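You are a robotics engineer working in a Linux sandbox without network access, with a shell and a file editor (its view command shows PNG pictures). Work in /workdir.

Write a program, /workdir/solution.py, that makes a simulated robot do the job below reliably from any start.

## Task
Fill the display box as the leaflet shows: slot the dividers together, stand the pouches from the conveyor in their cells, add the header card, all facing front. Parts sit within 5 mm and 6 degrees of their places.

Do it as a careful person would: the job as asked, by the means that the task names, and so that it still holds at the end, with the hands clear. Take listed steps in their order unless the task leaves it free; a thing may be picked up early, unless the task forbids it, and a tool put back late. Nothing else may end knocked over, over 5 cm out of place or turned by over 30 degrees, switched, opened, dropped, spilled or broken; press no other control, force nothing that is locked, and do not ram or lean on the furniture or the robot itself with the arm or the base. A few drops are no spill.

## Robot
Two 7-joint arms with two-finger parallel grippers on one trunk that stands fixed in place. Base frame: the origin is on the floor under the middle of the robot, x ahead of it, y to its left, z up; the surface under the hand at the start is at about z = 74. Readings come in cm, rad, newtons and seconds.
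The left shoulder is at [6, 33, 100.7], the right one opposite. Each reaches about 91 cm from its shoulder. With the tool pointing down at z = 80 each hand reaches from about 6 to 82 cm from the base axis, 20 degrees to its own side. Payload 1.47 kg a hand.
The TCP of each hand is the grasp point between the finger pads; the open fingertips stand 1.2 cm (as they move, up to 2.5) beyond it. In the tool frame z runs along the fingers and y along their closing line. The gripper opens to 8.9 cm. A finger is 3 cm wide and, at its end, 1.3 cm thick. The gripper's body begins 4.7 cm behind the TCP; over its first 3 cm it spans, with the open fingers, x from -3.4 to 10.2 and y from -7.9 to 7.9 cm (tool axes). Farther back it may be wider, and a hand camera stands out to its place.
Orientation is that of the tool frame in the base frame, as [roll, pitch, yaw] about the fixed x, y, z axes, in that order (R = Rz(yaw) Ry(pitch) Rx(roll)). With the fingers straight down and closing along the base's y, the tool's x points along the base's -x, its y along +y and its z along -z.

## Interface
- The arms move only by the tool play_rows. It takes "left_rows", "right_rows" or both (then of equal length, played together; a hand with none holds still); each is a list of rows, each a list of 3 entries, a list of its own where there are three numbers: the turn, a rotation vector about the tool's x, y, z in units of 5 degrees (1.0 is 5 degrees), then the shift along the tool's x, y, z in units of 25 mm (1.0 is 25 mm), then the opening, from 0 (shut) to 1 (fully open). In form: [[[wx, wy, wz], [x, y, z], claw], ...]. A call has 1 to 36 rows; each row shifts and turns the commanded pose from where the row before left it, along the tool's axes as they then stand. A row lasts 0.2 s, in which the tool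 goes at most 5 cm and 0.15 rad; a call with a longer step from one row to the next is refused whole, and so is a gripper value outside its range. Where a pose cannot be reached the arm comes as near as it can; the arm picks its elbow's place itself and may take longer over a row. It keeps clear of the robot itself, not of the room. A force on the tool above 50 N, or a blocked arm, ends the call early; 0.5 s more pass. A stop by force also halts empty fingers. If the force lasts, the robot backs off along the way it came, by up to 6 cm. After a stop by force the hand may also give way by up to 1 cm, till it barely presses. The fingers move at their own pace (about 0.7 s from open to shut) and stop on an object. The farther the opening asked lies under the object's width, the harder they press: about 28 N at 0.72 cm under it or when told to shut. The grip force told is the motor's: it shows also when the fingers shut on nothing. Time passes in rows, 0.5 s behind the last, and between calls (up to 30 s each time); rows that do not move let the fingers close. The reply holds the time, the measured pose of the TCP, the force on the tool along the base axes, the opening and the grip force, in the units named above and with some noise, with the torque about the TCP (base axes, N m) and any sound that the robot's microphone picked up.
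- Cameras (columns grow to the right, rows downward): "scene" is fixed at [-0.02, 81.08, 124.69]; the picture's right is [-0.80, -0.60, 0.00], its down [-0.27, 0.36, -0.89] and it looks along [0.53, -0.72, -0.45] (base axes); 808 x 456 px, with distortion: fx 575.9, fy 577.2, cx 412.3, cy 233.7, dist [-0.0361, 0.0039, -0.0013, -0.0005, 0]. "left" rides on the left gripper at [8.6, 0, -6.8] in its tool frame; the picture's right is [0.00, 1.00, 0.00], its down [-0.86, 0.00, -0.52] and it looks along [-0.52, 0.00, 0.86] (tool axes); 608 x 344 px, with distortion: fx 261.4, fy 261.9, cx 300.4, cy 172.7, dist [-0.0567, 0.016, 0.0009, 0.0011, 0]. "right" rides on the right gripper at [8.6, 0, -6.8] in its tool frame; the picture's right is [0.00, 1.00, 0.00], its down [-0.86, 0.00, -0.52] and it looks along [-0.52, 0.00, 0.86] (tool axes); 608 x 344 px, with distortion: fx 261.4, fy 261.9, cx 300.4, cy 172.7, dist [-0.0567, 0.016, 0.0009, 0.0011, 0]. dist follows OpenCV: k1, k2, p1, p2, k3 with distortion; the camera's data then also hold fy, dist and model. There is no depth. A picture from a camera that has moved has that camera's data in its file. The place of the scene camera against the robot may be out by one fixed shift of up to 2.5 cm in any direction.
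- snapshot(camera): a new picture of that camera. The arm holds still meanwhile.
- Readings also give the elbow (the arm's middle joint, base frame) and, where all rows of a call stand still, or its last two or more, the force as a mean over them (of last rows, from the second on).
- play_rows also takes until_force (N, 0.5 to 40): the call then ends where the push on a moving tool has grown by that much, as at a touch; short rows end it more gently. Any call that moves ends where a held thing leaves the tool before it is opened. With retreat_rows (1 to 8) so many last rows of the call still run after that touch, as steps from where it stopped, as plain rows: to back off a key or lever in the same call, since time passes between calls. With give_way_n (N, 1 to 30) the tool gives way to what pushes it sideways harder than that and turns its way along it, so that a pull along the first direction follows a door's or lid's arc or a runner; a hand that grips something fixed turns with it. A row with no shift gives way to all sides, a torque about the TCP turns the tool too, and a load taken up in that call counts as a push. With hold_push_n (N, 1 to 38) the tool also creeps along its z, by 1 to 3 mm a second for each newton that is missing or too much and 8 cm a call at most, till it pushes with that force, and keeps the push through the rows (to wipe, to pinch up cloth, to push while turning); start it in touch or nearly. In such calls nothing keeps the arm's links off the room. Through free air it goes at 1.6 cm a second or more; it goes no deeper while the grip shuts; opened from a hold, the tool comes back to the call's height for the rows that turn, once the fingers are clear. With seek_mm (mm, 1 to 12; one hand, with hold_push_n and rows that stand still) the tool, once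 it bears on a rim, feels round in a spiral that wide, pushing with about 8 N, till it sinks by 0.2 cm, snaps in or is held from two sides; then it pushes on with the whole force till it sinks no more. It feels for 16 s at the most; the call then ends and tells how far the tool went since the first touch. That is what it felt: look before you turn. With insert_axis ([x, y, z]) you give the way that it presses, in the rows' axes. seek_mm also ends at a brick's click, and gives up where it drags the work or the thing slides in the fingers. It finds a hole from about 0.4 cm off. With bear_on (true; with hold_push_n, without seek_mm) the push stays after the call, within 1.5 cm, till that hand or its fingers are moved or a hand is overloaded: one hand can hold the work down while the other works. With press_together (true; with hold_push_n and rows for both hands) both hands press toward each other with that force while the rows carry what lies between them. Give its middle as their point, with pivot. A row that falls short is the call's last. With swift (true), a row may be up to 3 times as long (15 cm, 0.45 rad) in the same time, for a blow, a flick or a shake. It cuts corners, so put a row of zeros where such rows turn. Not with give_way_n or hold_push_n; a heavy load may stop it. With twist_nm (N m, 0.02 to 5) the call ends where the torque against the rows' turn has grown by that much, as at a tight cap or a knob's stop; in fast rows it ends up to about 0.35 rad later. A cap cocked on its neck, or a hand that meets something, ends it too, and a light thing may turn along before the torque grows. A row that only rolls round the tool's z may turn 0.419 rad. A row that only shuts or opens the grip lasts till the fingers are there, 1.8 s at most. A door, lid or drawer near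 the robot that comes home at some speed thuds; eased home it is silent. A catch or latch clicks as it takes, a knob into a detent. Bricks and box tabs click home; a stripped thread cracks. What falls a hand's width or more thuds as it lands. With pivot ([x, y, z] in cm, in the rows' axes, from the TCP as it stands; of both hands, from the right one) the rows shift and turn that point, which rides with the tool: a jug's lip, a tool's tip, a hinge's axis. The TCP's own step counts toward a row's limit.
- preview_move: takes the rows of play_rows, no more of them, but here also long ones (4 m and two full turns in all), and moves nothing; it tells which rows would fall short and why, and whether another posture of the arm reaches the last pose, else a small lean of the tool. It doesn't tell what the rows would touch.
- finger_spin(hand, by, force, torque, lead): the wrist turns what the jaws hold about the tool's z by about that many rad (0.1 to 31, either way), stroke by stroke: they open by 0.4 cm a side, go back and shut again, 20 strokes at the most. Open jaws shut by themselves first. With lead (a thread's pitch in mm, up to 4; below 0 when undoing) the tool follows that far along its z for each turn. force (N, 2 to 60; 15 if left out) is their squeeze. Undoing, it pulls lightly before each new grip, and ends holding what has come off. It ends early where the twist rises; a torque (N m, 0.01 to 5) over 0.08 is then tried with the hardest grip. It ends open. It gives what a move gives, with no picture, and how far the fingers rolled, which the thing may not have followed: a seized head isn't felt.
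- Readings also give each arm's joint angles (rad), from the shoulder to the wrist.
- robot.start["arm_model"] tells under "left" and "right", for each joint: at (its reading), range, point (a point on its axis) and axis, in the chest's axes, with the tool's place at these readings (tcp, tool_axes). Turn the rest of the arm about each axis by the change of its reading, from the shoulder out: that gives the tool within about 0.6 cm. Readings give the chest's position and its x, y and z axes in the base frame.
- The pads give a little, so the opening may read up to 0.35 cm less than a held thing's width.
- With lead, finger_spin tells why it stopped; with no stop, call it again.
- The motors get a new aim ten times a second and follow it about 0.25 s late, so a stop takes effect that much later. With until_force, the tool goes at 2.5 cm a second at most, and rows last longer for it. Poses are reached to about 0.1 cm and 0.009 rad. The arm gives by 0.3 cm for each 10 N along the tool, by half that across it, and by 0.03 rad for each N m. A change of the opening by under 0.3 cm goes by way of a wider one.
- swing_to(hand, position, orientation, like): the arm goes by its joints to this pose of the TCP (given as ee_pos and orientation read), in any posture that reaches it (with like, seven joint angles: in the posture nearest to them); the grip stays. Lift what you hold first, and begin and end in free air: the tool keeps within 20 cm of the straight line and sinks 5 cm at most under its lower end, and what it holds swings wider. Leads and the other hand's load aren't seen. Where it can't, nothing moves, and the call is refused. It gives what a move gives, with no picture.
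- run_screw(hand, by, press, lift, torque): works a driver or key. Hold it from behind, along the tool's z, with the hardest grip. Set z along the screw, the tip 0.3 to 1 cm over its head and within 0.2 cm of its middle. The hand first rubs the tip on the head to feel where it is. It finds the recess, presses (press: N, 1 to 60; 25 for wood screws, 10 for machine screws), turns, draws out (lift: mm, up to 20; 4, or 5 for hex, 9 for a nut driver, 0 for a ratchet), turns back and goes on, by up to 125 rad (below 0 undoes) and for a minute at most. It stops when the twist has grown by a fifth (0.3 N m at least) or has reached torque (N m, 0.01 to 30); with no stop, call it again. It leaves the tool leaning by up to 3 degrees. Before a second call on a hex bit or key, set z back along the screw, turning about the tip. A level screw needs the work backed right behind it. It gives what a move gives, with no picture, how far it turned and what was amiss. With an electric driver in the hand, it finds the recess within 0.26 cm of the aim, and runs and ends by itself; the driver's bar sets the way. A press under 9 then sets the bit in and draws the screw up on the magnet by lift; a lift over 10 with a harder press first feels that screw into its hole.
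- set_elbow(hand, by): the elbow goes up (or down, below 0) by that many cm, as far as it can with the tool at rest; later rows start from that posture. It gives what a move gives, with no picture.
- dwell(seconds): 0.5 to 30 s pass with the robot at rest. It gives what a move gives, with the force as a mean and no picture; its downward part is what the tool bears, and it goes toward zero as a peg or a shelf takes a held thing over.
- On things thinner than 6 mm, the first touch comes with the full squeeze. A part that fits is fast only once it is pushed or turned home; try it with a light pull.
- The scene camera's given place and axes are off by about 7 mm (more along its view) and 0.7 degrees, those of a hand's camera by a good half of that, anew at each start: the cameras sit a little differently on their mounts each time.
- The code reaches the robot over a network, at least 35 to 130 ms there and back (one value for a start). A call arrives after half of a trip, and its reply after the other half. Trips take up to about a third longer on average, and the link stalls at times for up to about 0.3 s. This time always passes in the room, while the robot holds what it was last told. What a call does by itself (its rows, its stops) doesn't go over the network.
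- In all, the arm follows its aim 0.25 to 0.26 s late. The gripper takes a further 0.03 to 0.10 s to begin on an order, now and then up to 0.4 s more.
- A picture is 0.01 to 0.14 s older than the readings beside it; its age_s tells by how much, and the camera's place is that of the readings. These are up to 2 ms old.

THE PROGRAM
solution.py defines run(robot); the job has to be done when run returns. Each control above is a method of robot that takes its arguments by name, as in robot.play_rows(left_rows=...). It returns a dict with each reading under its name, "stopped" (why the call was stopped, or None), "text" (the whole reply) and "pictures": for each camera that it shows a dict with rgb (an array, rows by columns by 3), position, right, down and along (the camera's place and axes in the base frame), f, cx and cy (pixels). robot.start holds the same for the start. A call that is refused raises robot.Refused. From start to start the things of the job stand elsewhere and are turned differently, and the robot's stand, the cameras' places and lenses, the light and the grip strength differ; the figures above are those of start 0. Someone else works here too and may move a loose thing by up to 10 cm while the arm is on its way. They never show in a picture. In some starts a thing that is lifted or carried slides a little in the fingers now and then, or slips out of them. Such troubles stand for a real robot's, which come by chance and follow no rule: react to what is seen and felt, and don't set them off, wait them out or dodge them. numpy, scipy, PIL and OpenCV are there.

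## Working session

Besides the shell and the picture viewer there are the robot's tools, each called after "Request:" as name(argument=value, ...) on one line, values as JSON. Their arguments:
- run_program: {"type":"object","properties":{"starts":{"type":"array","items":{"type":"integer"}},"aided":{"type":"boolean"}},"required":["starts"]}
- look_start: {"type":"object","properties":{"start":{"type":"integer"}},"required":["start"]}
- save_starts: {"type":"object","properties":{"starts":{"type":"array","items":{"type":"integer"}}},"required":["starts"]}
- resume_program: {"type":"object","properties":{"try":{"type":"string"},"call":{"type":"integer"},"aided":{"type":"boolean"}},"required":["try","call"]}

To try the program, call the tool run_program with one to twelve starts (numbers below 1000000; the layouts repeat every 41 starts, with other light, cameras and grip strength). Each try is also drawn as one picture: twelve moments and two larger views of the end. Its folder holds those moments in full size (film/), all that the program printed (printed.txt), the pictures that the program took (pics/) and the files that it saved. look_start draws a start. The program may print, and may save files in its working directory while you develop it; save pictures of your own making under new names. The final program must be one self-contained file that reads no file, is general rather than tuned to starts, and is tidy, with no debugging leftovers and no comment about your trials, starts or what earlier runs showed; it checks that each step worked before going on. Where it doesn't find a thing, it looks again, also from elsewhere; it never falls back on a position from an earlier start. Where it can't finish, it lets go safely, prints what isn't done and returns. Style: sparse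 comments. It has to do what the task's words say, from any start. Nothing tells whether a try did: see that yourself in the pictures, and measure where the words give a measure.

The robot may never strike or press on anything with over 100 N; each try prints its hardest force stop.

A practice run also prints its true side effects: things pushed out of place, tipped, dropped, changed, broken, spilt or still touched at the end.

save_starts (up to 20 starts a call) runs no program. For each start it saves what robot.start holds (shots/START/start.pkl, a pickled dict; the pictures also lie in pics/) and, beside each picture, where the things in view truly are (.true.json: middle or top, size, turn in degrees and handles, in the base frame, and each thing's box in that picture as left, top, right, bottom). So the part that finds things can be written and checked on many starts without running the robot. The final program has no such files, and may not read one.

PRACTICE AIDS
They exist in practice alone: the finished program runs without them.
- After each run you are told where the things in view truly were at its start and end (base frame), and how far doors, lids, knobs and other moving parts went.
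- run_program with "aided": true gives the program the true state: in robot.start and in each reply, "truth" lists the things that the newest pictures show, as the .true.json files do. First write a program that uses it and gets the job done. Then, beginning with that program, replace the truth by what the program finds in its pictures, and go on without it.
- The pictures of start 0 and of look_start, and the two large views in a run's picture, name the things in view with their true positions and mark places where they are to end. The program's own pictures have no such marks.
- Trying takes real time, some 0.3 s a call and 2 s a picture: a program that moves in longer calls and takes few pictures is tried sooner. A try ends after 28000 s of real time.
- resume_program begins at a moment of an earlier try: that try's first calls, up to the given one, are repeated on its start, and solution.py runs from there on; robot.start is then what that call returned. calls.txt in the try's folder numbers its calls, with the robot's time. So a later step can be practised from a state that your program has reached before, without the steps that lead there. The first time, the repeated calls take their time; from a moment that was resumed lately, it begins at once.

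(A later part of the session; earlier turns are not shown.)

```bash
cd /workdir && cat build.sh && wc -l src/*.py && cat src/a_shape.py src/b_things.py
```

```text
#!/bin/bash
# build.sh [extra files]: joins the sources into solution.py
cd /workdir; python3 - "$@" <<'P'
import glob,sys
s='\n\n'.join(open(f).read() for f in sorted(glob.glob('src/[a-z]_*.py')))
for f in sys.argv[1:]: s+=open(f).read()
open('solution.py','w').write(s); compile(s,'solution.py','exec')
P
  119 src/a_shape.py
  133 src/b_things.py
  298 src/c_see.py
  138 src/d_arm.py
  188 src/e_plan.py
  282 src/f_job.py
  293 src/g_job.py
 1451 total
"""Fills the display box: dividers, nine pouches, header card. Lengths in cm, angles in degrees."""
import collections
import copy
import itertools

import cv2
import numpy as np
from scipy.sparse import coo_matrix
from scipy.sparse.csgraph import dijkstra
from scipy.spatial.transform import Rotation as Rot

EYE3 = np.eye(3)
UP = EYE3[2]
DOWN = np.diag([-1.0, 1.0, -1.0])
SIGNS = np.array(list(itertools.product((-1.0, 1.0), repeat=3)))
FLAVOURS = ("teal", "yellow", "red")
TABLE = 74.0
FULL_OPEN = 8.9


def turn(axis, degrees):
    return Rot.from_euler(axis, degrees, degrees=True).as_matrix()


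def spun(vector):
    return Rot.from_rotvec(vector, degrees=True).as_matrix()


def wrap(degrees):
    return (degrees + 180.0) % 360.0 - 180.0


def unit(v):
    return v / np.linalg.norm(v, axis=-1, keepdims=True)


def angle_between(Ra, Rb):
    return float(np.degrees(Rot.from_matrix(Ra.T @ Rb).magnitude()))


def lattice(ticks):
    return np.stack(np.meshgrid(*ticks, indexing="ij"), -1)


class Blocks:
    """A set of oriented boxes."""

    def __init__(self, centre, half, axes):
        self.centre, self.half, self.axes = centre, half, axes

    @staticmethod
    def spanning(*spans):
        """From (x0, x1, y0, y1, z0, z1) tuples."""
        s = np.array(spans, float).reshape(-1, 3, 2)
        return Blocks(s.mean(2), np.abs(s[..., 1] - s[..., 0]) / 2, np.tile(EYE3, (len(s), 1, 1)))

    @staticmethod
    def joined(sets):
        sets = list(sets) + [Blocks.spanning()]
        return Blocks(*(np.concatenate([getattr(s, k) for s in sets]) for k in ("centre", "half", "axes")))

    def placed(self, p, R):
        """At one pose, or copied to each of a stack of poses."""
        p, R = np.reshape(p, (-1, 1, 3)), np.reshape(R, (-1, 1, 3, 3))
        centre = p + (R @ self.centre[..., None])[..., 0]
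        return Blocks(centre.reshape(-1, 3), np.tile(self.half, (len(p), 1)), (R @ self.axes).reshape(-1, 3, 3))

    def corners(self):
        return self.centre[:, None] + (SIGNS * self.half[:, None]) @ self.axes.transpose(0, 2, 1)

    def reach(self):
        return (np.abs(self.axes) @ self.half[..., None])[..., 0]

    def separators(self, other, i, j):
        """For these pairs of boxes, the lines that may part them and their joint half length along each."""
        A, B = self.axes[i].transpose(0, 2, 1), other.axes[j].transpose(0, 2, 1)
        crossed = np.cross(A[:, :, None], B[:, None]).reshape(-1, 9, 3)
        lines = np.concatenate([A, B, crossed / (np.linalg.norm(crossed, axis=2, keepdims=True) + 1e-9)], 1)
        spans = np.abs(lines @ self.axes[i]) @ self.half[i][..., None] + np.abs(lines @ other.axes[j]) @ other.half[j][..., None]
        return lines, np.where(np.abs(lines).sum(2) > 0.9, spans[..., 0], np.inf)

    def gaps(self, other, far=2.0):
        """For each box, a lower bound of its distance to the other set."""
        i, j = np.nonzero((np.abs(self.centre[:, None] - other.centre) - self.reach()[:, None] - other.reach()).max(2) < far)
        lines, spans = self.separators(other, i, j)
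        gap = np.abs(lines @ (self.centre[i] - other.centre[j])[..., None])[..., 0] - spans
        out = np.full(len(self.centre), far)
        np.minimum.at(out, i, gap.max(1, initial=-np.inf))
        return out

    def room(self, p, R, other):
        """The least gap with this set at each of a stack of poses."""
        return self.placed(p, R).gaps(other).reshape(-1, len(self.centre)).min(1)

    def gap_field(self, other, ticks, far=2.0):
        """The least gap with this set shifted to each point of a grid."""
        i, j = np.indices((len(self.centre), len(other.centre))).reshape(2, -1)
        middles, reaches = other.centre[j] - self.centre[i], self.reach()[i] + other.reach()[j] + far
        bounds = np.array([np.searchsorted(ticks[k], [middles[:, k] - reaches[:, k], middles[:, k] + reaches[:, k]]) for k in range(3)])
        near = (bounds[:, 0] < bounds[:, 1]).all(0)
        points = lattice(ticks)
        out = np.full(points.shape[:3], far)
        for lines, spans, middle, ends in zip(*self.separators(other, i[near], j[near]), middles[near], bounds.transpose(2, 0, 1)[near]):
            window = tuple(slice(*end) for end in ends)
            gap = (np.abs(lines @ (points[window] - middle).reshape(-1, 3).T) - spans[:, None]).max(0)
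            out[window] = np.minimum(out[window], gap.reshape(out[window].shape))
        return out

    def hit(self, origin, rays, swell=0.15):
        """How far along each ray the first box begins; inf where all are missed."""
        o = np.einsum("...ki,kij->...kj", origin[..., None, :] - self.centre, self.axes)
        d = (rays @ np.hstack([*self.axes, np.zeros((3, 0))])).reshape(rays.shape[:-1] + self.half.shape) + 1e-9
        middle, depth = -o / d, (self.half + swell) / np.abs(d)
        near, far = (middle - depth).max(-1), (middle + depth).min(-1)
        return np.where((near <= far) & (far > 0), np.maximum(near, 0), np.inf).min(-1, initial=np.inf)


def cuboid(*span):
    return Blocks.spanning(span).corners()[0]
# Parts have their thickness along x (the front looks along -x), their width along y and their top along z.
# The box's frame stands on the table under the middle of its cells.
COLOURS = ("card",) + FLAVOURS
FLOOR, RIM, BACK_TOP, BACK_FACE = 0.35, 5.95, 7.3, 7.7
BELT_TOP, BELT_MIDDLE, RACK_FLOOR = 6.0, 18.0, 0.8
ROW_PITCH, COLUMN_PITCH = 4.7, 7.9
# How far a pose may be off along and about a thing's own axes.
STANDING = np.array([1.0, 1.0, 0.004, 0.02, 0.02, 12.0])
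RACKED = np.array([0.6, 0.6, 0.004, 0.02, 3.0, 2.0])
ANYHOW = np.array([0.6, 0.6, 0.6, 6.0, 6.0, 6.0])


class Thing:
    """A rigid thing: blocks bound it, patches are convex areas of one colour, marks sample its skin."""

    def __init__(self, kind, blocks, colours=(), patches=(), marks=None, hull=None):
        self.kind, self.blocks, self.colours, self.patches = kind, blocks, colours, patches
        self.name = kind if kind != "pouch" else colours[0] + " pouch"
        self.hull = blocks.corners().reshape(-1, 3) if hull is None else hull
        self.half = np.abs(self.hull).max(0)
        self.radius = np.linalg.norm(self.half) + 0.5
        if marks is not None:
            self.point, self.normal, self.area = marks[:, :3], marks[:, 3:6], marks[:, 6]
            self.colour, self.chance = marks[:, 7].astype(int), marks[:, 8]
        self.p, self.R = None, EYE3
        self.play = STANDING if kind == "pouch" else RACKED
        self.home, self.place, self.done, self.doubt = None, None, False, None

    def world(self, points):
        return points @ self.R.T + self.p

    def local(self, points):
        return (points - self.p) @ self.R

    def solid(self):
        return self.blocks.placed(self.p, self.R)


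def flat_marks(span, normal, colour, step, chance=0.95):
    ends = np.reshape(span, (3, 2)).astype(float)
    size = ends[:, 1] - ends[:, 0]
    counts = np.maximum(np.round(size / step), 1).astype(int)
    points = ends[:, 0] + (np.array(list(np.ndindex(*counts))) + 0.5) / counts * size
    area = np.prod(size[size > 0]) / len(points)
    return np.array([[*p, *normal, area, COLOURS.index(colour), chance] for p in points])


def make_box():
    blocks = Blocks.spanning(
        (-7.2, -6.9, -12.8, 12.8, 0, RIM), (BACK_FACE, 8, -12.8, 12.8, 0, BACK_TOP), (6.9, 7.2, -12.8, 12.8, 0, 5.2),
        (-7.2, 8, -12.8, -11.7, 0, RIM), (-7.2, 8, 11.7, 12.8, 0, RIM), (-7.2, 8, -12.8, 12.8, 0, FLOOR))
    patches = [("card", cuboid(-7.2, 8, -12.8, 12.8, 0, RIM), None),
               ("card", cuboid(BACK_FACE, 8, -12.8, 12.8, 0, BACK_TOP), None)]
    marks = [flat_marks((-7.2, 8, -12.8, 12.8, RIM, RIM), UP, "card", 2.2)]
    marks += [flat_marks((-7.2, 8, y, y, 0, RIM), (0, np.sign(y), 0), "card", 3) for y in (-12.8, 12.8)]
    marks += [flat_marks((-7.2, -7.2, y - 4.2, y + 4.2, 0, RIM), (-1, 0, 0), c, 3, 0.4)
              for y, c in zip((8.5, 0, -8.5), FLAVOURS)]
    return Thing("box", blocks, ("card",), patches, np.vstack(marks))


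def make_divider(kind):
    half = 12.35 if kind == "long divider" else 6.75
    span = (-0.15, 0.15, -half, half, -2.75, 2.75)
    marks = [flat_marks((x, x) + span[2:], (np.sign(x), 0, 0), "card", half / 9) for x in span[:2]]
    marks += [flat_marks(span[:4] + (z, z), (0, 0, np.sign(z)), "card", 2, 0.7) for z in span[4:]]
    return Thing(kind, Blocks.spanning(span), ("card",), [("card", cuboid(*span), None)], np.vstack(marks))


def make_header():
    span, front = (-0.15, 0.15, -12.3, 12.3, -9, 9), np.array([-1.0, 0, 0])
    bands = [(c, (-0.15, -0.15, y - 4.1, y + 4.1, -3.4, 5.28)) for y, c in zip((8.2, 0, -8.2), FLAVOURS)]
    patches = [(c, cuboid(*s), front) for c, s in bands] + [("card", cuboid(*span), -front)]
    marks = [flat_marks(s, front, c, 1.6, 0.9) for c, s in bands]
    marks.append(flat_marks((0.15, 0.15) + span[2:], -front, "card", 2.5))
    return Thing("header card", Blocks.spanning(span), COLOURS, patches, np.vstack(marks))


def pouch_skin(side, across, z):
    """A point of the front (side -1) or back (1); across runs from -1 to 1."""
    bulge = np.interp(z, [-5.5, -3.5, -1.5, 0.5, 2.5, 4.25], [1.73, 1.65, 1.5, 1.12, 0.45, 0.03])
    return np.array([side * bulge * (1 - across ** 2) ** 0.72, across * min(3.28 + 0.054 * z, 3.5), z])


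def make_pouch(flavour):
    body = np.array([pouch_skin(s, a, z) for s in (-1, 1) for a in np.sin(np.linspace(-1, 1, 13) * np.pi / 2)
                     for z in (-5.5, -3.5, -1.5, 0.5, 2.5, 4.25)])
    marks = []
    for side, a, z in itertools.product((-1, 1), np.linspace(-6 / 7, 6 / 7, 7), np.linspace(-4.95, 4.95, 10)):
        p = pouch_skin(side, a, z)
        n = side * np.cross(pouch_skin(side, a + 0.14, z) - pouch_skin(side, a - 0.14, z),
                            pouch_skin(side, a, z + 0.55) - pouch_skin(side, a, z - 0.55))
        if side < 0:
            blank = np.hypot(p[1] / 1.7, (z + 0.5) / 1.45) < 1
            chance = 0.65 if abs(p[1]) < 2.3 and (1.2 < z < 3.6 or -4.2 < z < -2.2) else 0.92
        else:
            blank, chance = abs(p[1]) < 2.45 and -4 < z < 3.4, 0.92
        marks.append([*p, *unit(n), np.linalg.norm(n), COLOURS.index(flavour), 0.04 if blank or z > 4.25 else chance])
    marks += [[*pouch_skin(s, a, -5.5) * [0.5, 1, 1], 0, 0, -1, 2.3, COLOURS.index(flavour), 0.6]
              for s in (-1, 1) for a in (-0.55, 0, 0.55)]
    blocks = Blocks.spanning((-1.7, 1.7, -2, 2, -5.5, 0), (-1.1, 1.1, -3.3, 3.3, -5.5, 2.5), (-0.45, 0.45, -3.5, 3.5, 2.5, 5.5))
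    hull = np.vstack([body, cuboid(0, 0, -3.5, 3.5, 5.5, 5.5)])
    return Thing("pouch", blocks, (flavour,), [(flavour, body, None)], np.array(marks), hull)


def make_fixtures():
    """What is bolted down round the box, in the box's frame."""
    stops = [(x - 2.4, x + 2.4, y - 2.4, y + 2.4, 0, 1.2) for x in (-6.4, 7.2) for y in (-12, 12)]
    bench = Blocks.spanning((-60, 90, -150, 150, -5, 0), (12.3, 23.7, -64, 54, 0, BELT_TOP),
                            (-7.2, 7.2, 24, 37, 0, 2.7), (-4.8, 4.8, -33, -21, 0, 2.7), *stops)
    sheet = Blocks.spanning((-1.5, 3, -23, 23, -17, 17)).placed([40.4, -5, 22.3], turn("y", 35))
    stand = Blocks.spanning((28.5, 50, -28, 18, 0, 10))
    panel = Blocks.spanning((-7.2, -7.1, -12.8, 12.8, 0, RIM - 0.3))
    return [Thing("bench", bench), Thing("leaflet", Blocks.joined([sheet, stand]), COLOURS), Thing("front panel", panel, FLAVOURS)]


def finger_tip(opening):
    """How far the fingertips stand beyond the TCP."""
    return 2.5 - 1.3 * (opening / FULL_OPEN) ** 2.5


def finger_blocks(opening):
    y, tip = opening / 2, finger_tip(opening)
    return Blocks.spanning(*[span for s in (-1, 1) for span in ((-1.5, 1.5, s * y, s * (y + 1.3), tip - 4.2, tip),
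                                                                (-1.9, 1.9, s * y, s * (y + 2.8), -4.7, tip - 3.8))])


def wrist_blocks(opening):
    wide = max(5.1, opening / 2 + 3.45)
    return Blocks.spanning((-3.4, 3.4, -wide, wide, -8, -4.7), (-5.6, 5.6, -5.1, 5.1, -30, -8), (3.4, 10.6, -2.6, 2.6, -11, -4.9))


def hand_blocks(opening):
    return Blocks.joined([finger_blocks(opening), wrist_blocks(opening)])
```

```bash
cd /workdir && cat src/c_see.py src/d_arm.py
```

```text
HUES = {"card": (18, 31.5, 0.2, 0.7), "yellow": (31.5, 62, 0.36, 1.0),
        "red": (-16, 11, 0.3, 1.0), "teal": (165, 203, 0.25, 1.0)}
OPPONENT = {"card": (1, 0, -1), "yellow": (0.5, 0.5, -1), "red": (1, -1, 0), "teal": (-1, 0.5, 0.5)}


def mask_index(colour, cosine):
    return colour + len(COLOURS) * ((cosine < 0.42) & (colour > 0))


def white_balanced(rgb):
    image = rgb.astype(np.float32)
    pixels = image[::3, ::3].reshape(-1, 3)
    pixels = pixels[(pixels.min(1) > 40) & (pixels.max(1) < 245)]
    tints, cast = np.log(pixels[:, [0, 2]] / pixels[:, 1:2]), np.zeros(2)
    for radius in (0.3, 0.15, 0.08):
        grey = tints[np.linalg.norm(tints - cast, axis=1) < radius]
        if len(grey) > 200:
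            cast = np.median(grey, axis=0)
    return image / np.exp([cast[0], 0, cast[1]]).astype(np.float32)


def sample(image, uv):
    flat = np.reshape(uv, (-1, 2)).astype(np.float32)
    grid = np.resize(flat, (len(flat) // 1000 + 1, 1000, 2))
    values = cv2.remap(image, grid, None, cv2.INTER_LINEAR, borderMode=cv2.BORDER_REPLICATE)
    return values.ravel()[:len(flat)].reshape(np.shape(uv)[:-1])


class Picture:
    """A hand camera's picture. mount is that camera's shared correction (shift, turn); hands are blocks in view."""

    def __init__(self, shot, mount, hands):
        u, _, vt = np.linalg.svd(np.array([shot["right"], shot["down"], shot["along"]]).T)
        self.given = np.array(shot["position"], float), u @ vt
        self.mount, self.hands = mount, hands
        self.focal = np.array([shot["f"], shot.get("fy", shot["f"])])
        self.centre = np.array([shot["cx"], shot["cy"]])
        self.dist = np.array(shot.get("dist", np.zeros(5)), float)
        image = white_balanced(shot["rgb"])
        self.size = np.array(image.shape[1::-1])
        hue, saturation, value = cv2.split(cv2.cvtColor(cv2.GaussianBlur(image, (0, 0), 0.7) / 255, cv2.COLOR_RGB2HSV))
        hue = (hue + 60) % 360 - 60
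        hue[(np.abs(hue - 34) < 4) & (saturation < 0.5) & (value < 0.55)] = 30  # card in the shade
        masks = [(hue > h0 - wider) & (hue <= h1 + wider) & (saturation > s0 * paler) & (saturation <= s1) & (value > 0.13)
                 for wider, paler in ((0, 1), (3, 0.45)) for h0, h1, s0, s1 in map(HUES.get, COLOURS)]
        # The second half of the masks is for faces seen so obliquely that their sheen pales them.
        self.mask = np.array([cv2.GaussianBlur(m.astype(np.float32), (0, 0), 0.8) for m in masks])
        self.image = image

    def frame(self):
        p, R = self.given
        return p + R @ self.mount[:3], R @ spun(self.mount[3:])

    def project(self, points):
        p, R = self.frame()
        q = (points - p) @ R
        z = np.maximum(q[..., 2], 0.5)
        x, y = q[..., 0] / z, q[..., 1] / z
        k1, k2, p1, p2, k3 = self.dist
        r = np.minimum(x * x + y * y, 2.5)
        g = 1 + r * (k1 + r * (k2 + r * k3))
        uv = np.stack([x * g + 2 * p1 * x * y + p2 * (r + 2 * x * x), y * g + p1 * (r + 2 * y * y) + 2 * p2 * x * y], -1)
        return uv * self.focal + self.centre

    def rays(self, uv):
        K = np.array([[self.focal[0], 0, self.centre[0]], [0, self.focal[1], self.centre[1]], [0, 0, 1]])
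        flat = cv2.undistortPoints(np.reshape(uv, (-1, 1, 2)).astype(float), K, self.dist).reshape(-1, 2)
        return unit(np.c_[flat, np.ones(len(flat))] @ self.frame()[1].T).reshape(np.shape(uv)[:-1] + (3,))

    def holds(self, uv, margin):
        u, v = uv[..., 0], uv[..., 1]
        return (u > margin) & (v > margin) & (u < self.size[0] - 1 - margin) & (v < self.size[1] - 1 - margin)

    def edge_offsets(self, colour, uv, normal, reach):
        """Along each outward normal, where the colour ends (px), and whether it clearly does."""
        s = np.arange(-reach - 3, reach + 3.01, 0.5)
        lines = uv[:, None] + s[:, None] * normal[:, None]
        side = normal[:, None, ::-1] * [1, -1]
        tint = self.image @ np.array(OPPONENT[colour], np.float32)
        tint = sum(sample(tint, lines + k * side) for k in (-1, 0, 1)) / 3
        mask = sample(self.mask[COLOURS.index(colour)], lines)
        fall = tint[:, 4:-8] - tint[:, 8:-4]
        bounded = (np.maximum(mask[:, 3:-9], mask[:, 1:-11]) > 0.5) & (mask[:, 12:] < 0.35)
        s = s[6:-6]
        k = np.argmax(fall * bounded * np.exp(-(s / reach) ** 2), 1)
        rows = np.arange(len(uv))
        found = bounded[rows, k] & (fall[rows, k] > 6)
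        weight = np.maximum(fall - 0.6 * fall[rows, k][:, None], 0) * (np.abs(s - s[k][:, None]) <= 2) + 1e-9
        return (weight * s).sum(1) / weight.sum(1), found


def outline(picture, points, spacing=4.0):
    """Points along the silhouette of a convex body, with their outward normals in the picture."""
    p, R = picture.frame()
    q = (points - p) @ R
    flat = q[:, :2] / np.maximum(q[:, 2:], 0.5) * picture.focal
    ring = cv2.convexHull(flat.astype(np.float32), returnPoints=False)[:, 0]
    a, b = ring, np.roll(ring, -1)
    ends = np.cumsum(np.linalg.norm(flat[b] - flat[a], axis=1))
    at = np.arange(spacing / 2, ends[-1], max(spacing, ends[-1] / 400))
    k = np.searchsorted(ends, at)
    share = 1 - (ends[k] - at) / np.diff(ends, prepend=0)[k]
    za, zb = np.maximum(q[a[k], 2], 0.5), np.maximum(q[b[k], 2], 0.5)
    share = share * za / (share * za + (1 - share) * zb)
    edge = points[b[k]] - points[a[k]]
    on = points[a[k]] + share[:, None] * edge
    along = unit(picture.project(on + 0.01 * edge) - picture.project(on) + 1e-12)
    return on, along[:, ::-1] * [1, -1]


def edge_matches(thing, picture, others, reach):
    """The thing's outline points that should show, each with the edge found near it: points, normals, pixels, found."""
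    eye = picture.frame()[0]
    screens = Blocks.joined([picture.hands] + [t.solid() for t in others])
    parts = [(np.zeros((0, 3)), np.zeros((0, 2)), np.zeros((0, 2)), np.zeros(0, bool))]
    for colour, points, facing in thing.patches:
        if facing is not None and unit(thing.local(eye)) @ facing < 0.08:
            continue
        on, normal = outline(picture, thing.world(points))
        uv = picture.project(on)
        keep = picture.holds(uv, 5)
        if not keep.any():
            continue
        on, normal, uv = on[keep], normal[keep], uv[keep]
        distance = np.linalg.norm(on - eye, axis=1)
        keep = (screens.hit(eye, picture.rays(np.array([uv - 2 * normal, uv + 2 * normal]))) > distance - 0.9).all(0)
        if thing.kind == "box":
            local = thing.local(on)
            keep &= ~((local[:, 0] < -7) & (local[:, 2] < RIM - 0.3))
            keep &= np.isinf(thing.solid().hit(eye, picture.rays(uv + 3 * normal), 0))
        offset, found = picture.edge_offsets(colour, uv, normal, reach)
        alike = Blocks.joined(t.solid() for t in others if any(patch[0] == colour for patch in t.patches))
        keep &= found | np.isinf(alike.hit(eye, picture.rays(uv + 3 * normal)))
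        parts.append((thing.local(on)[keep], normal[keep], (uv + offset[:, None] * normal)[keep], found[keep]))
    return [np.concatenate(column) for column in zip(*parts)]


def refine(thing, pictures, others, slack, mounts=(), reaches=(9, 5, 3, 2.5), pivot=None):
    """Fits the pose, and these camera mounts, to the edges in the pictures.

    slack: how far the pose may be off along and about the thing's own axes. Gives the share of edges that agree.
    """
    p0, R0 = thing.p.copy(), thing.R.copy()
    pivot = np.zeros(3) if pivot is None else pivot
    blur = 6 + 6 * len(mounts)
    sigma = np.concatenate([slack, *[[0.4, 0.4, 0.6, 0.5, 0.5, 0.5]] * len(mounts), [0.3] * len(pictures)])
    x = np.concatenate([np.zeros(6), *mounts, np.zeros(len(pictures))])
    for reach in reaches:
        matches = [edge_matches(thing, picture, others, reach) for picture in pictures]
        for _ in range(3):
            H, g, agree = np.diag(sigma ** -2.0), x / sigma ** 2, []
            for n, (picture, (local, normal, target, found)) in enumerate(zip(pictures, matches)):
                points = thing.world(local)
                uv = picture.project(points)
                slope = ((picture.project(points[:, None] + 0.01 * EYE3) - uv[:, None]) * normal[:, None]).sum(2) / 0.01
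                J = np.zeros((len(uv), len(x)))
                J[:, :3], J[:, blur + n] = slope @ R0, 1
                J[:, 3:6] = np.radians(np.cross(points - thing.world(pivot), slope) @ R0)
                eye, axes = picture.frame()
                for k, mount in enumerate(mounts):
                    if mount is picture.mount:
                        J[:, 6 + 6 * k:12 + 6 * k] = -np.c_[slope @ axes, np.radians(np.cross(points - eye, slope) @ axes)]
                miss = ((uv - target) * normal).sum(1) + x[blur + n]
                weight = found / (1 + (miss / (reach / 3.5)) ** 2) / (1 + found.sum() / 60)
                H, g = H + J.T @ (weight[:, None] * J), g + J.T @ (weight * miss)
                agree += list(found & (np.abs(miss) < 1.5))
            x = x - np.linalg.solve(H, g)
            thing.R = R0 @ spun(x[3:6])
            thing.p = p0 + R0 @ (x[:3] + pivot) - thing.R @ pivot
            for k, mount in enumerate(mounts):
                mount[:] = x[6 + 6 * k:12 + 6 * k]
    thing.doubt = np.sqrt(np.diag(np.linalg.inv(H))[:6])
    return np.sum(agree) / max(len(agree), 30)


def sightings(thing, pictures, others):
    """For each of the thing's marks, on how many pixels it should show and on how many its colour does."""
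    points, normals = thing.world(thing.point), thing.normal @ thing.R.T
    screens = Blocks.joined(t.solid() for t in others)
    due, coloured = np.zeros((2, len(points)))
    for picture in pictures:
        eye, uv = picture.frame()[0], picture.project(points)
        distance, rays = np.linalg.norm(points - eye, axis=1), unit(points - eye)
        shown = picture.holds(uv, 2) & (np.minimum(screens.hit(eye, rays), picture.hands.hit(eye, rays)) > distance - 0.6)
        cosine = -(rays * normals).sum(1)
        pixels = shown * (cosine > 0.12) * cosine * thing.area * picture.focal.prod() / distance ** 2
        u, v = np.clip(uv + 0.5, 0, picture.size - 1).astype(int).T
        due, coloured = due + pixels, coloured + pixels * picture.mask[mask_index(thing.colour, cosine), v, u]
    return due, coloured


def agreement(thing, pictures, others):
    """How many coloured pixels the thing should show at its pose, and the share of them that is there."""
    due, coloured = (pixels[thing.chance > 0.8].sum() for pixels in sightings(thing, pictures, others))
    return due, coloured / (due + 1e-9)


def likelihood(thing, pictures, others):
    """How well the thing's print matches the pictures."""
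    due, coloured = sightings(thing, pictures, others)
    return coloured @ np.log(thing.chance) + (due - coloured) @ np.log(1 - thing.chance)


def slots_shown(divider, pictures):
    """Above 0 as far as the slots show at the edge that should have them, below 0 as far as they show at the other."""
    pitch, side = (COLUMN_PITCH, 1) if divider.kind == "long divider" else (ROW_PITCH, -1)
    heights = side * np.array([-2.2, -1.6, -1.0, 1.0, 1.6, 2.2])
    spots = lattice([[0], [-pitch / 2, pitch / 2], heights])[0, :, :, None] + np.linspace(-0.9, 0.9, 13)[:, None] * EYE3[1]
    total = 0.0
    for picture in pictures:
        uv = picture.project(divider.world(spots))
        colours = np.log(10 + np.stack([sample(np.ascontiguousarray(plane), uv) for plane in cv2.split(picture.image)], -1))
        contrast = np.linalg.norm(colours[:, :, 3:-3, None] - colours[:, :, None, ::12], axis=-1).min(3).max(2)
        flanked = (sample(picture.mask[0], uv)[..., ::12].min(2) > 0.7) & picture.holds(uv, 2).all(2)
        total += (flanked * np.clip(contrast - 0.1, 0, 0.4)).sum(0) @ np.sign(side * heights)
    return total


class Evidence:
    """Pictures with what is already accounted for in them, to weigh guesses at one thing's pose."""

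    STEP, STRAY = 4, 0.06

    def __init__(self, thing, pictures, others):
        self.thing, self.views = thing, []
        for picture in pictures:
            eye = picture.frame()[0]
            grid = np.mgrid[:picture.size[0]:self.STEP, :picture.size[1]:self.STEP].T + (self.STEP - 1) / 2
            rays = picture.rays(grid)
            depth = picture.hands.hit(eye, rays)
            covered = np.zeros((len(COLOURS),) + depth.shape, np.float32)
            for other in others:
                near = rays @ unit(other.p - eye) > 1 - other.radius ** 2 / np.sum((other.p - eye) ** 2)
                near |= np.linalg.norm(other.p - eye) < other.radius
                begins = np.full(depth.shape, np.inf)
                begins[near] = other.solid().hit(eye, rays[near], 0.25)
                depth = np.minimum(depth, begins)
                covered[[COLOURS.index(c) for c in other.colours]] += np.isfinite(begins)
            covered = covered.repeat(self.STEP, 1).repeat(self.STEP, 2)[:, :picture.size[1], :picture.size[0]]
            self.views.append((picture, depth, picture.mask * np.tile(covered == 0, (2, 1, 1))))

    def score(self, p, R):
        """How much better each guess explains the pictures than the thing's not being there."""
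        t, total = self.thing, np.zeros(len(p))
        gain, loss = np.log(t.chance / self.STRAY), np.log((1 - t.chance) / (1 - self.STRAY))
        for k in np.array_split(np.arange(len(p)), len(p) // 200 + 1):
            points, normals = p[k, None] + t.point @ R[k].transpose(0, 2, 1), t.normal @ R[k].transpose(0, 2, 1)
            for picture, depth, fresh in self.views:
                away = picture.frame()[0] - points
                distance = np.sqrt(np.einsum("ijk,ijk->ij", away, away))
                cosine = np.einsum("ijk,ijk->ij", away, normals) / distance
                uv = picture.project(points)
                u, v = np.clip(uv + 0.5, 0, picture.size - 1).astype(int).transpose(2, 0, 1)
                shown = picture.holds(uv, 1) & (cosine > 0) & (distance < depth[v // self.STEP, u // self.STEP] + 0.9)
                at = mask_index(t.colour, cosine), v, u
                total[k] += (shown * t.area * cosine * (fresh[at] * gain + (1 - picture.mask[at]) * loss)).sum(1)
        return total

    def guesses(self, R, levels, rng):
        """For each attitude, a position that rests on its level and puts a mark on an unexplained pixel."""
        t, out = self.thing, []
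        spots = [(view[0], c, np.argwhere(view[2][c] > 0.9)[:, ::-1]) for view in self.views for c in np.unique(t.colour)]
        spots = [s for s in spots if len(s[2]) > 20]
        for i, (picture, c, pixels) in enumerate(spots):
            k = np.arange(i, len(R), len(spots))
            mark = t.point[rng.choice(np.flatnonzero((t.colour == c) & (t.chance > 0.3)), len(k))]
            arm = (R[k] @ mark[..., None])[..., 0]
            height = levels[k] - (R[k, 2] @ t.hull.T).min(1) + arm[:, 2]
            eye, rays = picture.frame()[0], picture.rays(pixels[rng.integers(len(pixels), size=len(k))])
            out.append((eye + rays * ((height - eye[2]) / np.minimum(rays[:, 2], -0.01))[:, None] - arm, R[k]))
        return [np.concatenate(column) for column in zip((np.zeros((0, 3)), R[:0]), *out)]

    def climb(self, p, R, freedom, rng, rounds=14, tries=30):
        """Improves each guess by random steps that shrink. freedom scales the steps along and about the base axes."""
        rows = np.arange(len(p))
        for size in np.geomspace(1, 0.1, rounds):
            steps = rng.normal(size=(len(p), tries, 6)) * freedom * size * rng.uniform(0.2, 1, (len(p), tries, 1))
            steps[:, 0] = 0
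            ps, Rs = p[:, None] + steps[..., :3], spun(steps[..., 3:].reshape(-1, 3)).reshape(-1, tries, 3, 3) @ R[:, None]
            scores = self.score(ps.reshape(-1, 3), Rs.reshape(-1, 3, 3)).reshape(-1, tries)
            best = scores.argmax(1)
            p, R = ps[rows, best], Rs[rows, best]
        return p, R, scores[rows, best]

    def search(self, R, levels, within, freedom, rng, keep=8):
        """The best few poses as (score, p, R), best first."""
        p, R = self.guesses(R, levels, rng)
        inside = within(p)
        p, R = p[inside], R[inside]
        scores, picks = self.score(p, R), []
        while len(picks) < keep and scores.max(initial=-np.inf) > -np.inf:
            k = scores.argmax()
            picks.append(k)
            scores[(np.linalg.norm(p - p[k], axis=1) < 2.5) & ((R * R[k]).sum((1, 2)) > 2.5)] = -np.inf
        if not picks:
            return []
        p, R, scores = self.climb(p[picks], R[picks], freedom, rng)
        return [(scores[k], p[k], R[k]) for k in np.argsort(-scores) if within(p[k:k + 1])[0]]
# A pose is [x, y, z, yaw, tilt, lean]: fingers down, turned by yaw, tilted about the closing line, leant across it.
def attitude(poses):
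    poses = np.asarray(poses, float)
    angles = np.stack([poses[..., -3], -poses[..., -1], 180 + poses[..., -2]], -1)
    return Rot.from_euler("ZXY", angles.reshape(-1, 3), degrees=True).as_matrix().reshape(angles.shape + (3,))


def raised(pose, height):
    return pose + [0, 0, height, 0, 0, 0]


def backed(pose, distance):
    return np.concatenate([pose[..., :3] - attitude(pose)[..., 2] * distance, pose[..., 3:]], -1)


def between(a, b, step, spin):
    """Poses from a, not included, to b."""
    n = int(max(1, np.ceil(np.linalg.norm(b[:3] - a[:3]) / step), np.ceil(np.abs(b[3:] - a[3:]).sum() / spin)))
    return a + (b - a) * np.arange(1, n + 1)[:, None] / n


class Arm:
    def __init__(self, robot, name):
        self.robot, self.name, self.last = robot, name, robot.start
        self.side = 1 if name == "left" else -1
        self.opening, self.mount = FULL_OPEN, np.zeros(6)
        self.load, self.hold, self.held_width = None, None, 0
        model = robot.start["arm_model"][name]
        shoulder, elbow, wrist = (np.array(model["point"][k]) for k in (0, 3, 5))
        hand, along = model["tcp"] - wrist, unit(np.array(model["tool_axes"][2]))
        self.shoulder = shoulder + robot.start["chest position"]
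        self.upper, self.fore = np.linalg.norm(elbow - shoulder), np.linalg.norm(wrist - elbow)
        self.crank = np.arccos(abs(unit(wrist - elbow) @ model["axis"][4]))
        self.hand_length, self.hand_offset = hand @ along, np.linalg.norm(np.cross(hand, along))
        p, R = self.frame()
        self.camera = (robot.start["pictures"][name]["position"] - p) @ R
        self.aim = self.poses(p, R)
        self.aim[3] += 360 * np.round((self.roll() - self.posture(self.aim)[1]) / 360)

    def read(self, key):
        return np.array(self.last[f"{self.name}_{key}"], float)

    def roll(self):
        return self.side * np.degrees(self.read("joint angles")[6])

    def frame(self):
        return self.read("ee_pos"), Rot.from_euler("xyz", self.read("orientation")).as_matrix()

    def bearing(self, p):
        return np.degrees(np.arctan2(p[..., 1] - self.shoulder[1], p[..., 0] - self.shoulder[0]))

    def poses(self, p, R, near=None):
        """As poses, with the yaw that the wrist's range allows, or the one nearest to near."""
        yaw, tilt, lean = np.degrees([np.arctan2(-R[..., 0, 1], R[..., 1, 1]), np.arctan2(R[..., 2, 0], -R[..., 2, 2]),
                                      -np.arcsin(np.clip(R[..., 2, 1], -1, 1))])
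        near = self.bearing(p) + 180 if near is None else near
        return np.concatenate([p, np.stack([near + wrap(yaw - near), tilt, lean], -1)], -1)

    def measured(self):
        return self.poses(*self.frame(), self.aim[3])

    def posture(self, poses):
        """With the elbow up: the reach left over, the wrist's roll and its bend."""
        def dot(a, b):
            return (a * b).sum(-1, keepdims=True)

        R = attitude(poses)
        x, z = R[..., 0], R[..., 2]
        forearm = base = poses[..., :3] - self.hand_length * z - self.shoulder
        for _ in range(3):
            out = unit(forearm - z * dot(forearm, z))
            line = base - self.hand_offset * out
            span, line = np.sqrt(dot(line, line)), unit(line)
            cosine = (span ** 2 + self.fore ** 2 - self.upper ** 2) / (2 * span * self.fore)
            dip = np.arccos(np.clip(cosine, -1, 1)) + self.crank
            forearm = np.cos(dip) * line - np.sin(dip) * unit(UP - line * line[..., 2:])
        roll = np.degrees(np.arctan2(dot(np.cross(x, out), z), dot(x, out)))[..., 0]
        level = poses[..., 3] - 180 - self.bearing(poses)
        bend = np.degrees(np.arccos(np.clip(dot(forearm, z), -1, 1)))[..., 0]
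        return self.upper + self.fore - span[..., 0], level + wrap(roll - level), bend

    def strain(self, poses):
        """Below 0 where the arm can take the pose; below -3 where it does so with ease."""
        spare, roll, bend = self.posture(poses)
        ahead = np.minimum(poses[..., 0], backed(poses, self.hand_length)[..., 0] + 6)
        return np.max([1.5 - spare, spare - 49.5, 22.5 - ahead, (np.abs(roll) - 160) / 6, (15 - bend) / 4, (bend - 150) / 6], axis=0)

    def effort(self, poses, rise=3):
        """How hard the arm finds it to work at these poses and to draw back or up from them; inf where it can't."""
        strain = self.strain(np.array([poses, backed(poses, 4), raised(poses, rise)]))
        down = -attitude(poses)[..., 2, 2]
        return np.where((strain.max(0) < 0) & (down > 0.25), 0.5 * np.maximum(strain + 3, 0).sum(0) + 2 * (1 - down), np.inf)

    def play(self, poses, **options):
        """One call. Steers by what was measured; false if it was stopped or fell short."""
        rows = []
        for a, b in zip([self.aim, *poses], poses):
            R = attitude(a)
            rows.append([(Rot.from_matrix(R.T @ attitude(b)).as_rotvec(degrees=True) / 5).tolist(),
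                         ((b - a)[:3] @ R / 2.5).tolist(), self.opening / FULL_OPEN])
        self.last = self.robot.play_rows(**{f"{self.name}_rows": rows}, **options)
        off = self.measured() - poses[-1]
        off[3] = wrap(off[3])
        arrived = not self.last["stopped"] and np.abs(off[:3]).max() < 0.9 and np.abs(off[3:]).max() < 2.5
        if arrived:
            self.aim = poses[-1] + 0.6 * off
        else:
            self.aim = self.poses(*self.frame())
            self.aim[3] += 360 * np.round((self.roll() - self.posture(self.aim)[1]) / 360)
        return arrived

    def move(self, *goals, step=4.0, spin=8.0, **options):
        """Along straight legs, with a still row at each corner."""
        poses = [pose for a, b in zip([self.aim, *goals], goals) for pose in (*between(a, b, step, spin), b)][:-1]
        return all(self.play(poses[i:i + 36], **options) and not self.has_lost() for i in range(0, len(poses), 36))

    def settle(self, goal, within=0.08):
        for _ in range(3):
            off = np.abs(self.measured() - goal)
            if off[:3].max() < within and off[3:].max() < within * 4:
                break
            self.move(goal)

    def grip(self, opening):
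        self.opening = opening
        self.play([self.aim])
        return float(self.read("width"))

    def has_lost(self):
        return self.load is not None and (self.read("width") < max(0.1, self.held_width - 1.5)
                                          or "left the tool" in str(self.last["stopped"]))

    def solid(self):
        p, R = self.frame()
        wrist, elbow = p - self.hand_length * R[:, 2], self.read("elbow")
        axes = np.linalg.svd([elbow - wrist])[2].T
        forearm = Blocks.spanning((-self.fore / 2 - 6, self.fore / 2 + 6, -7, 7, -7, 7)).placed((wrist + elbow) / 2, axes)
        return Blocks.joined([hand_blocks(float(self.read("width"))).placed(p, R), forearm])
```

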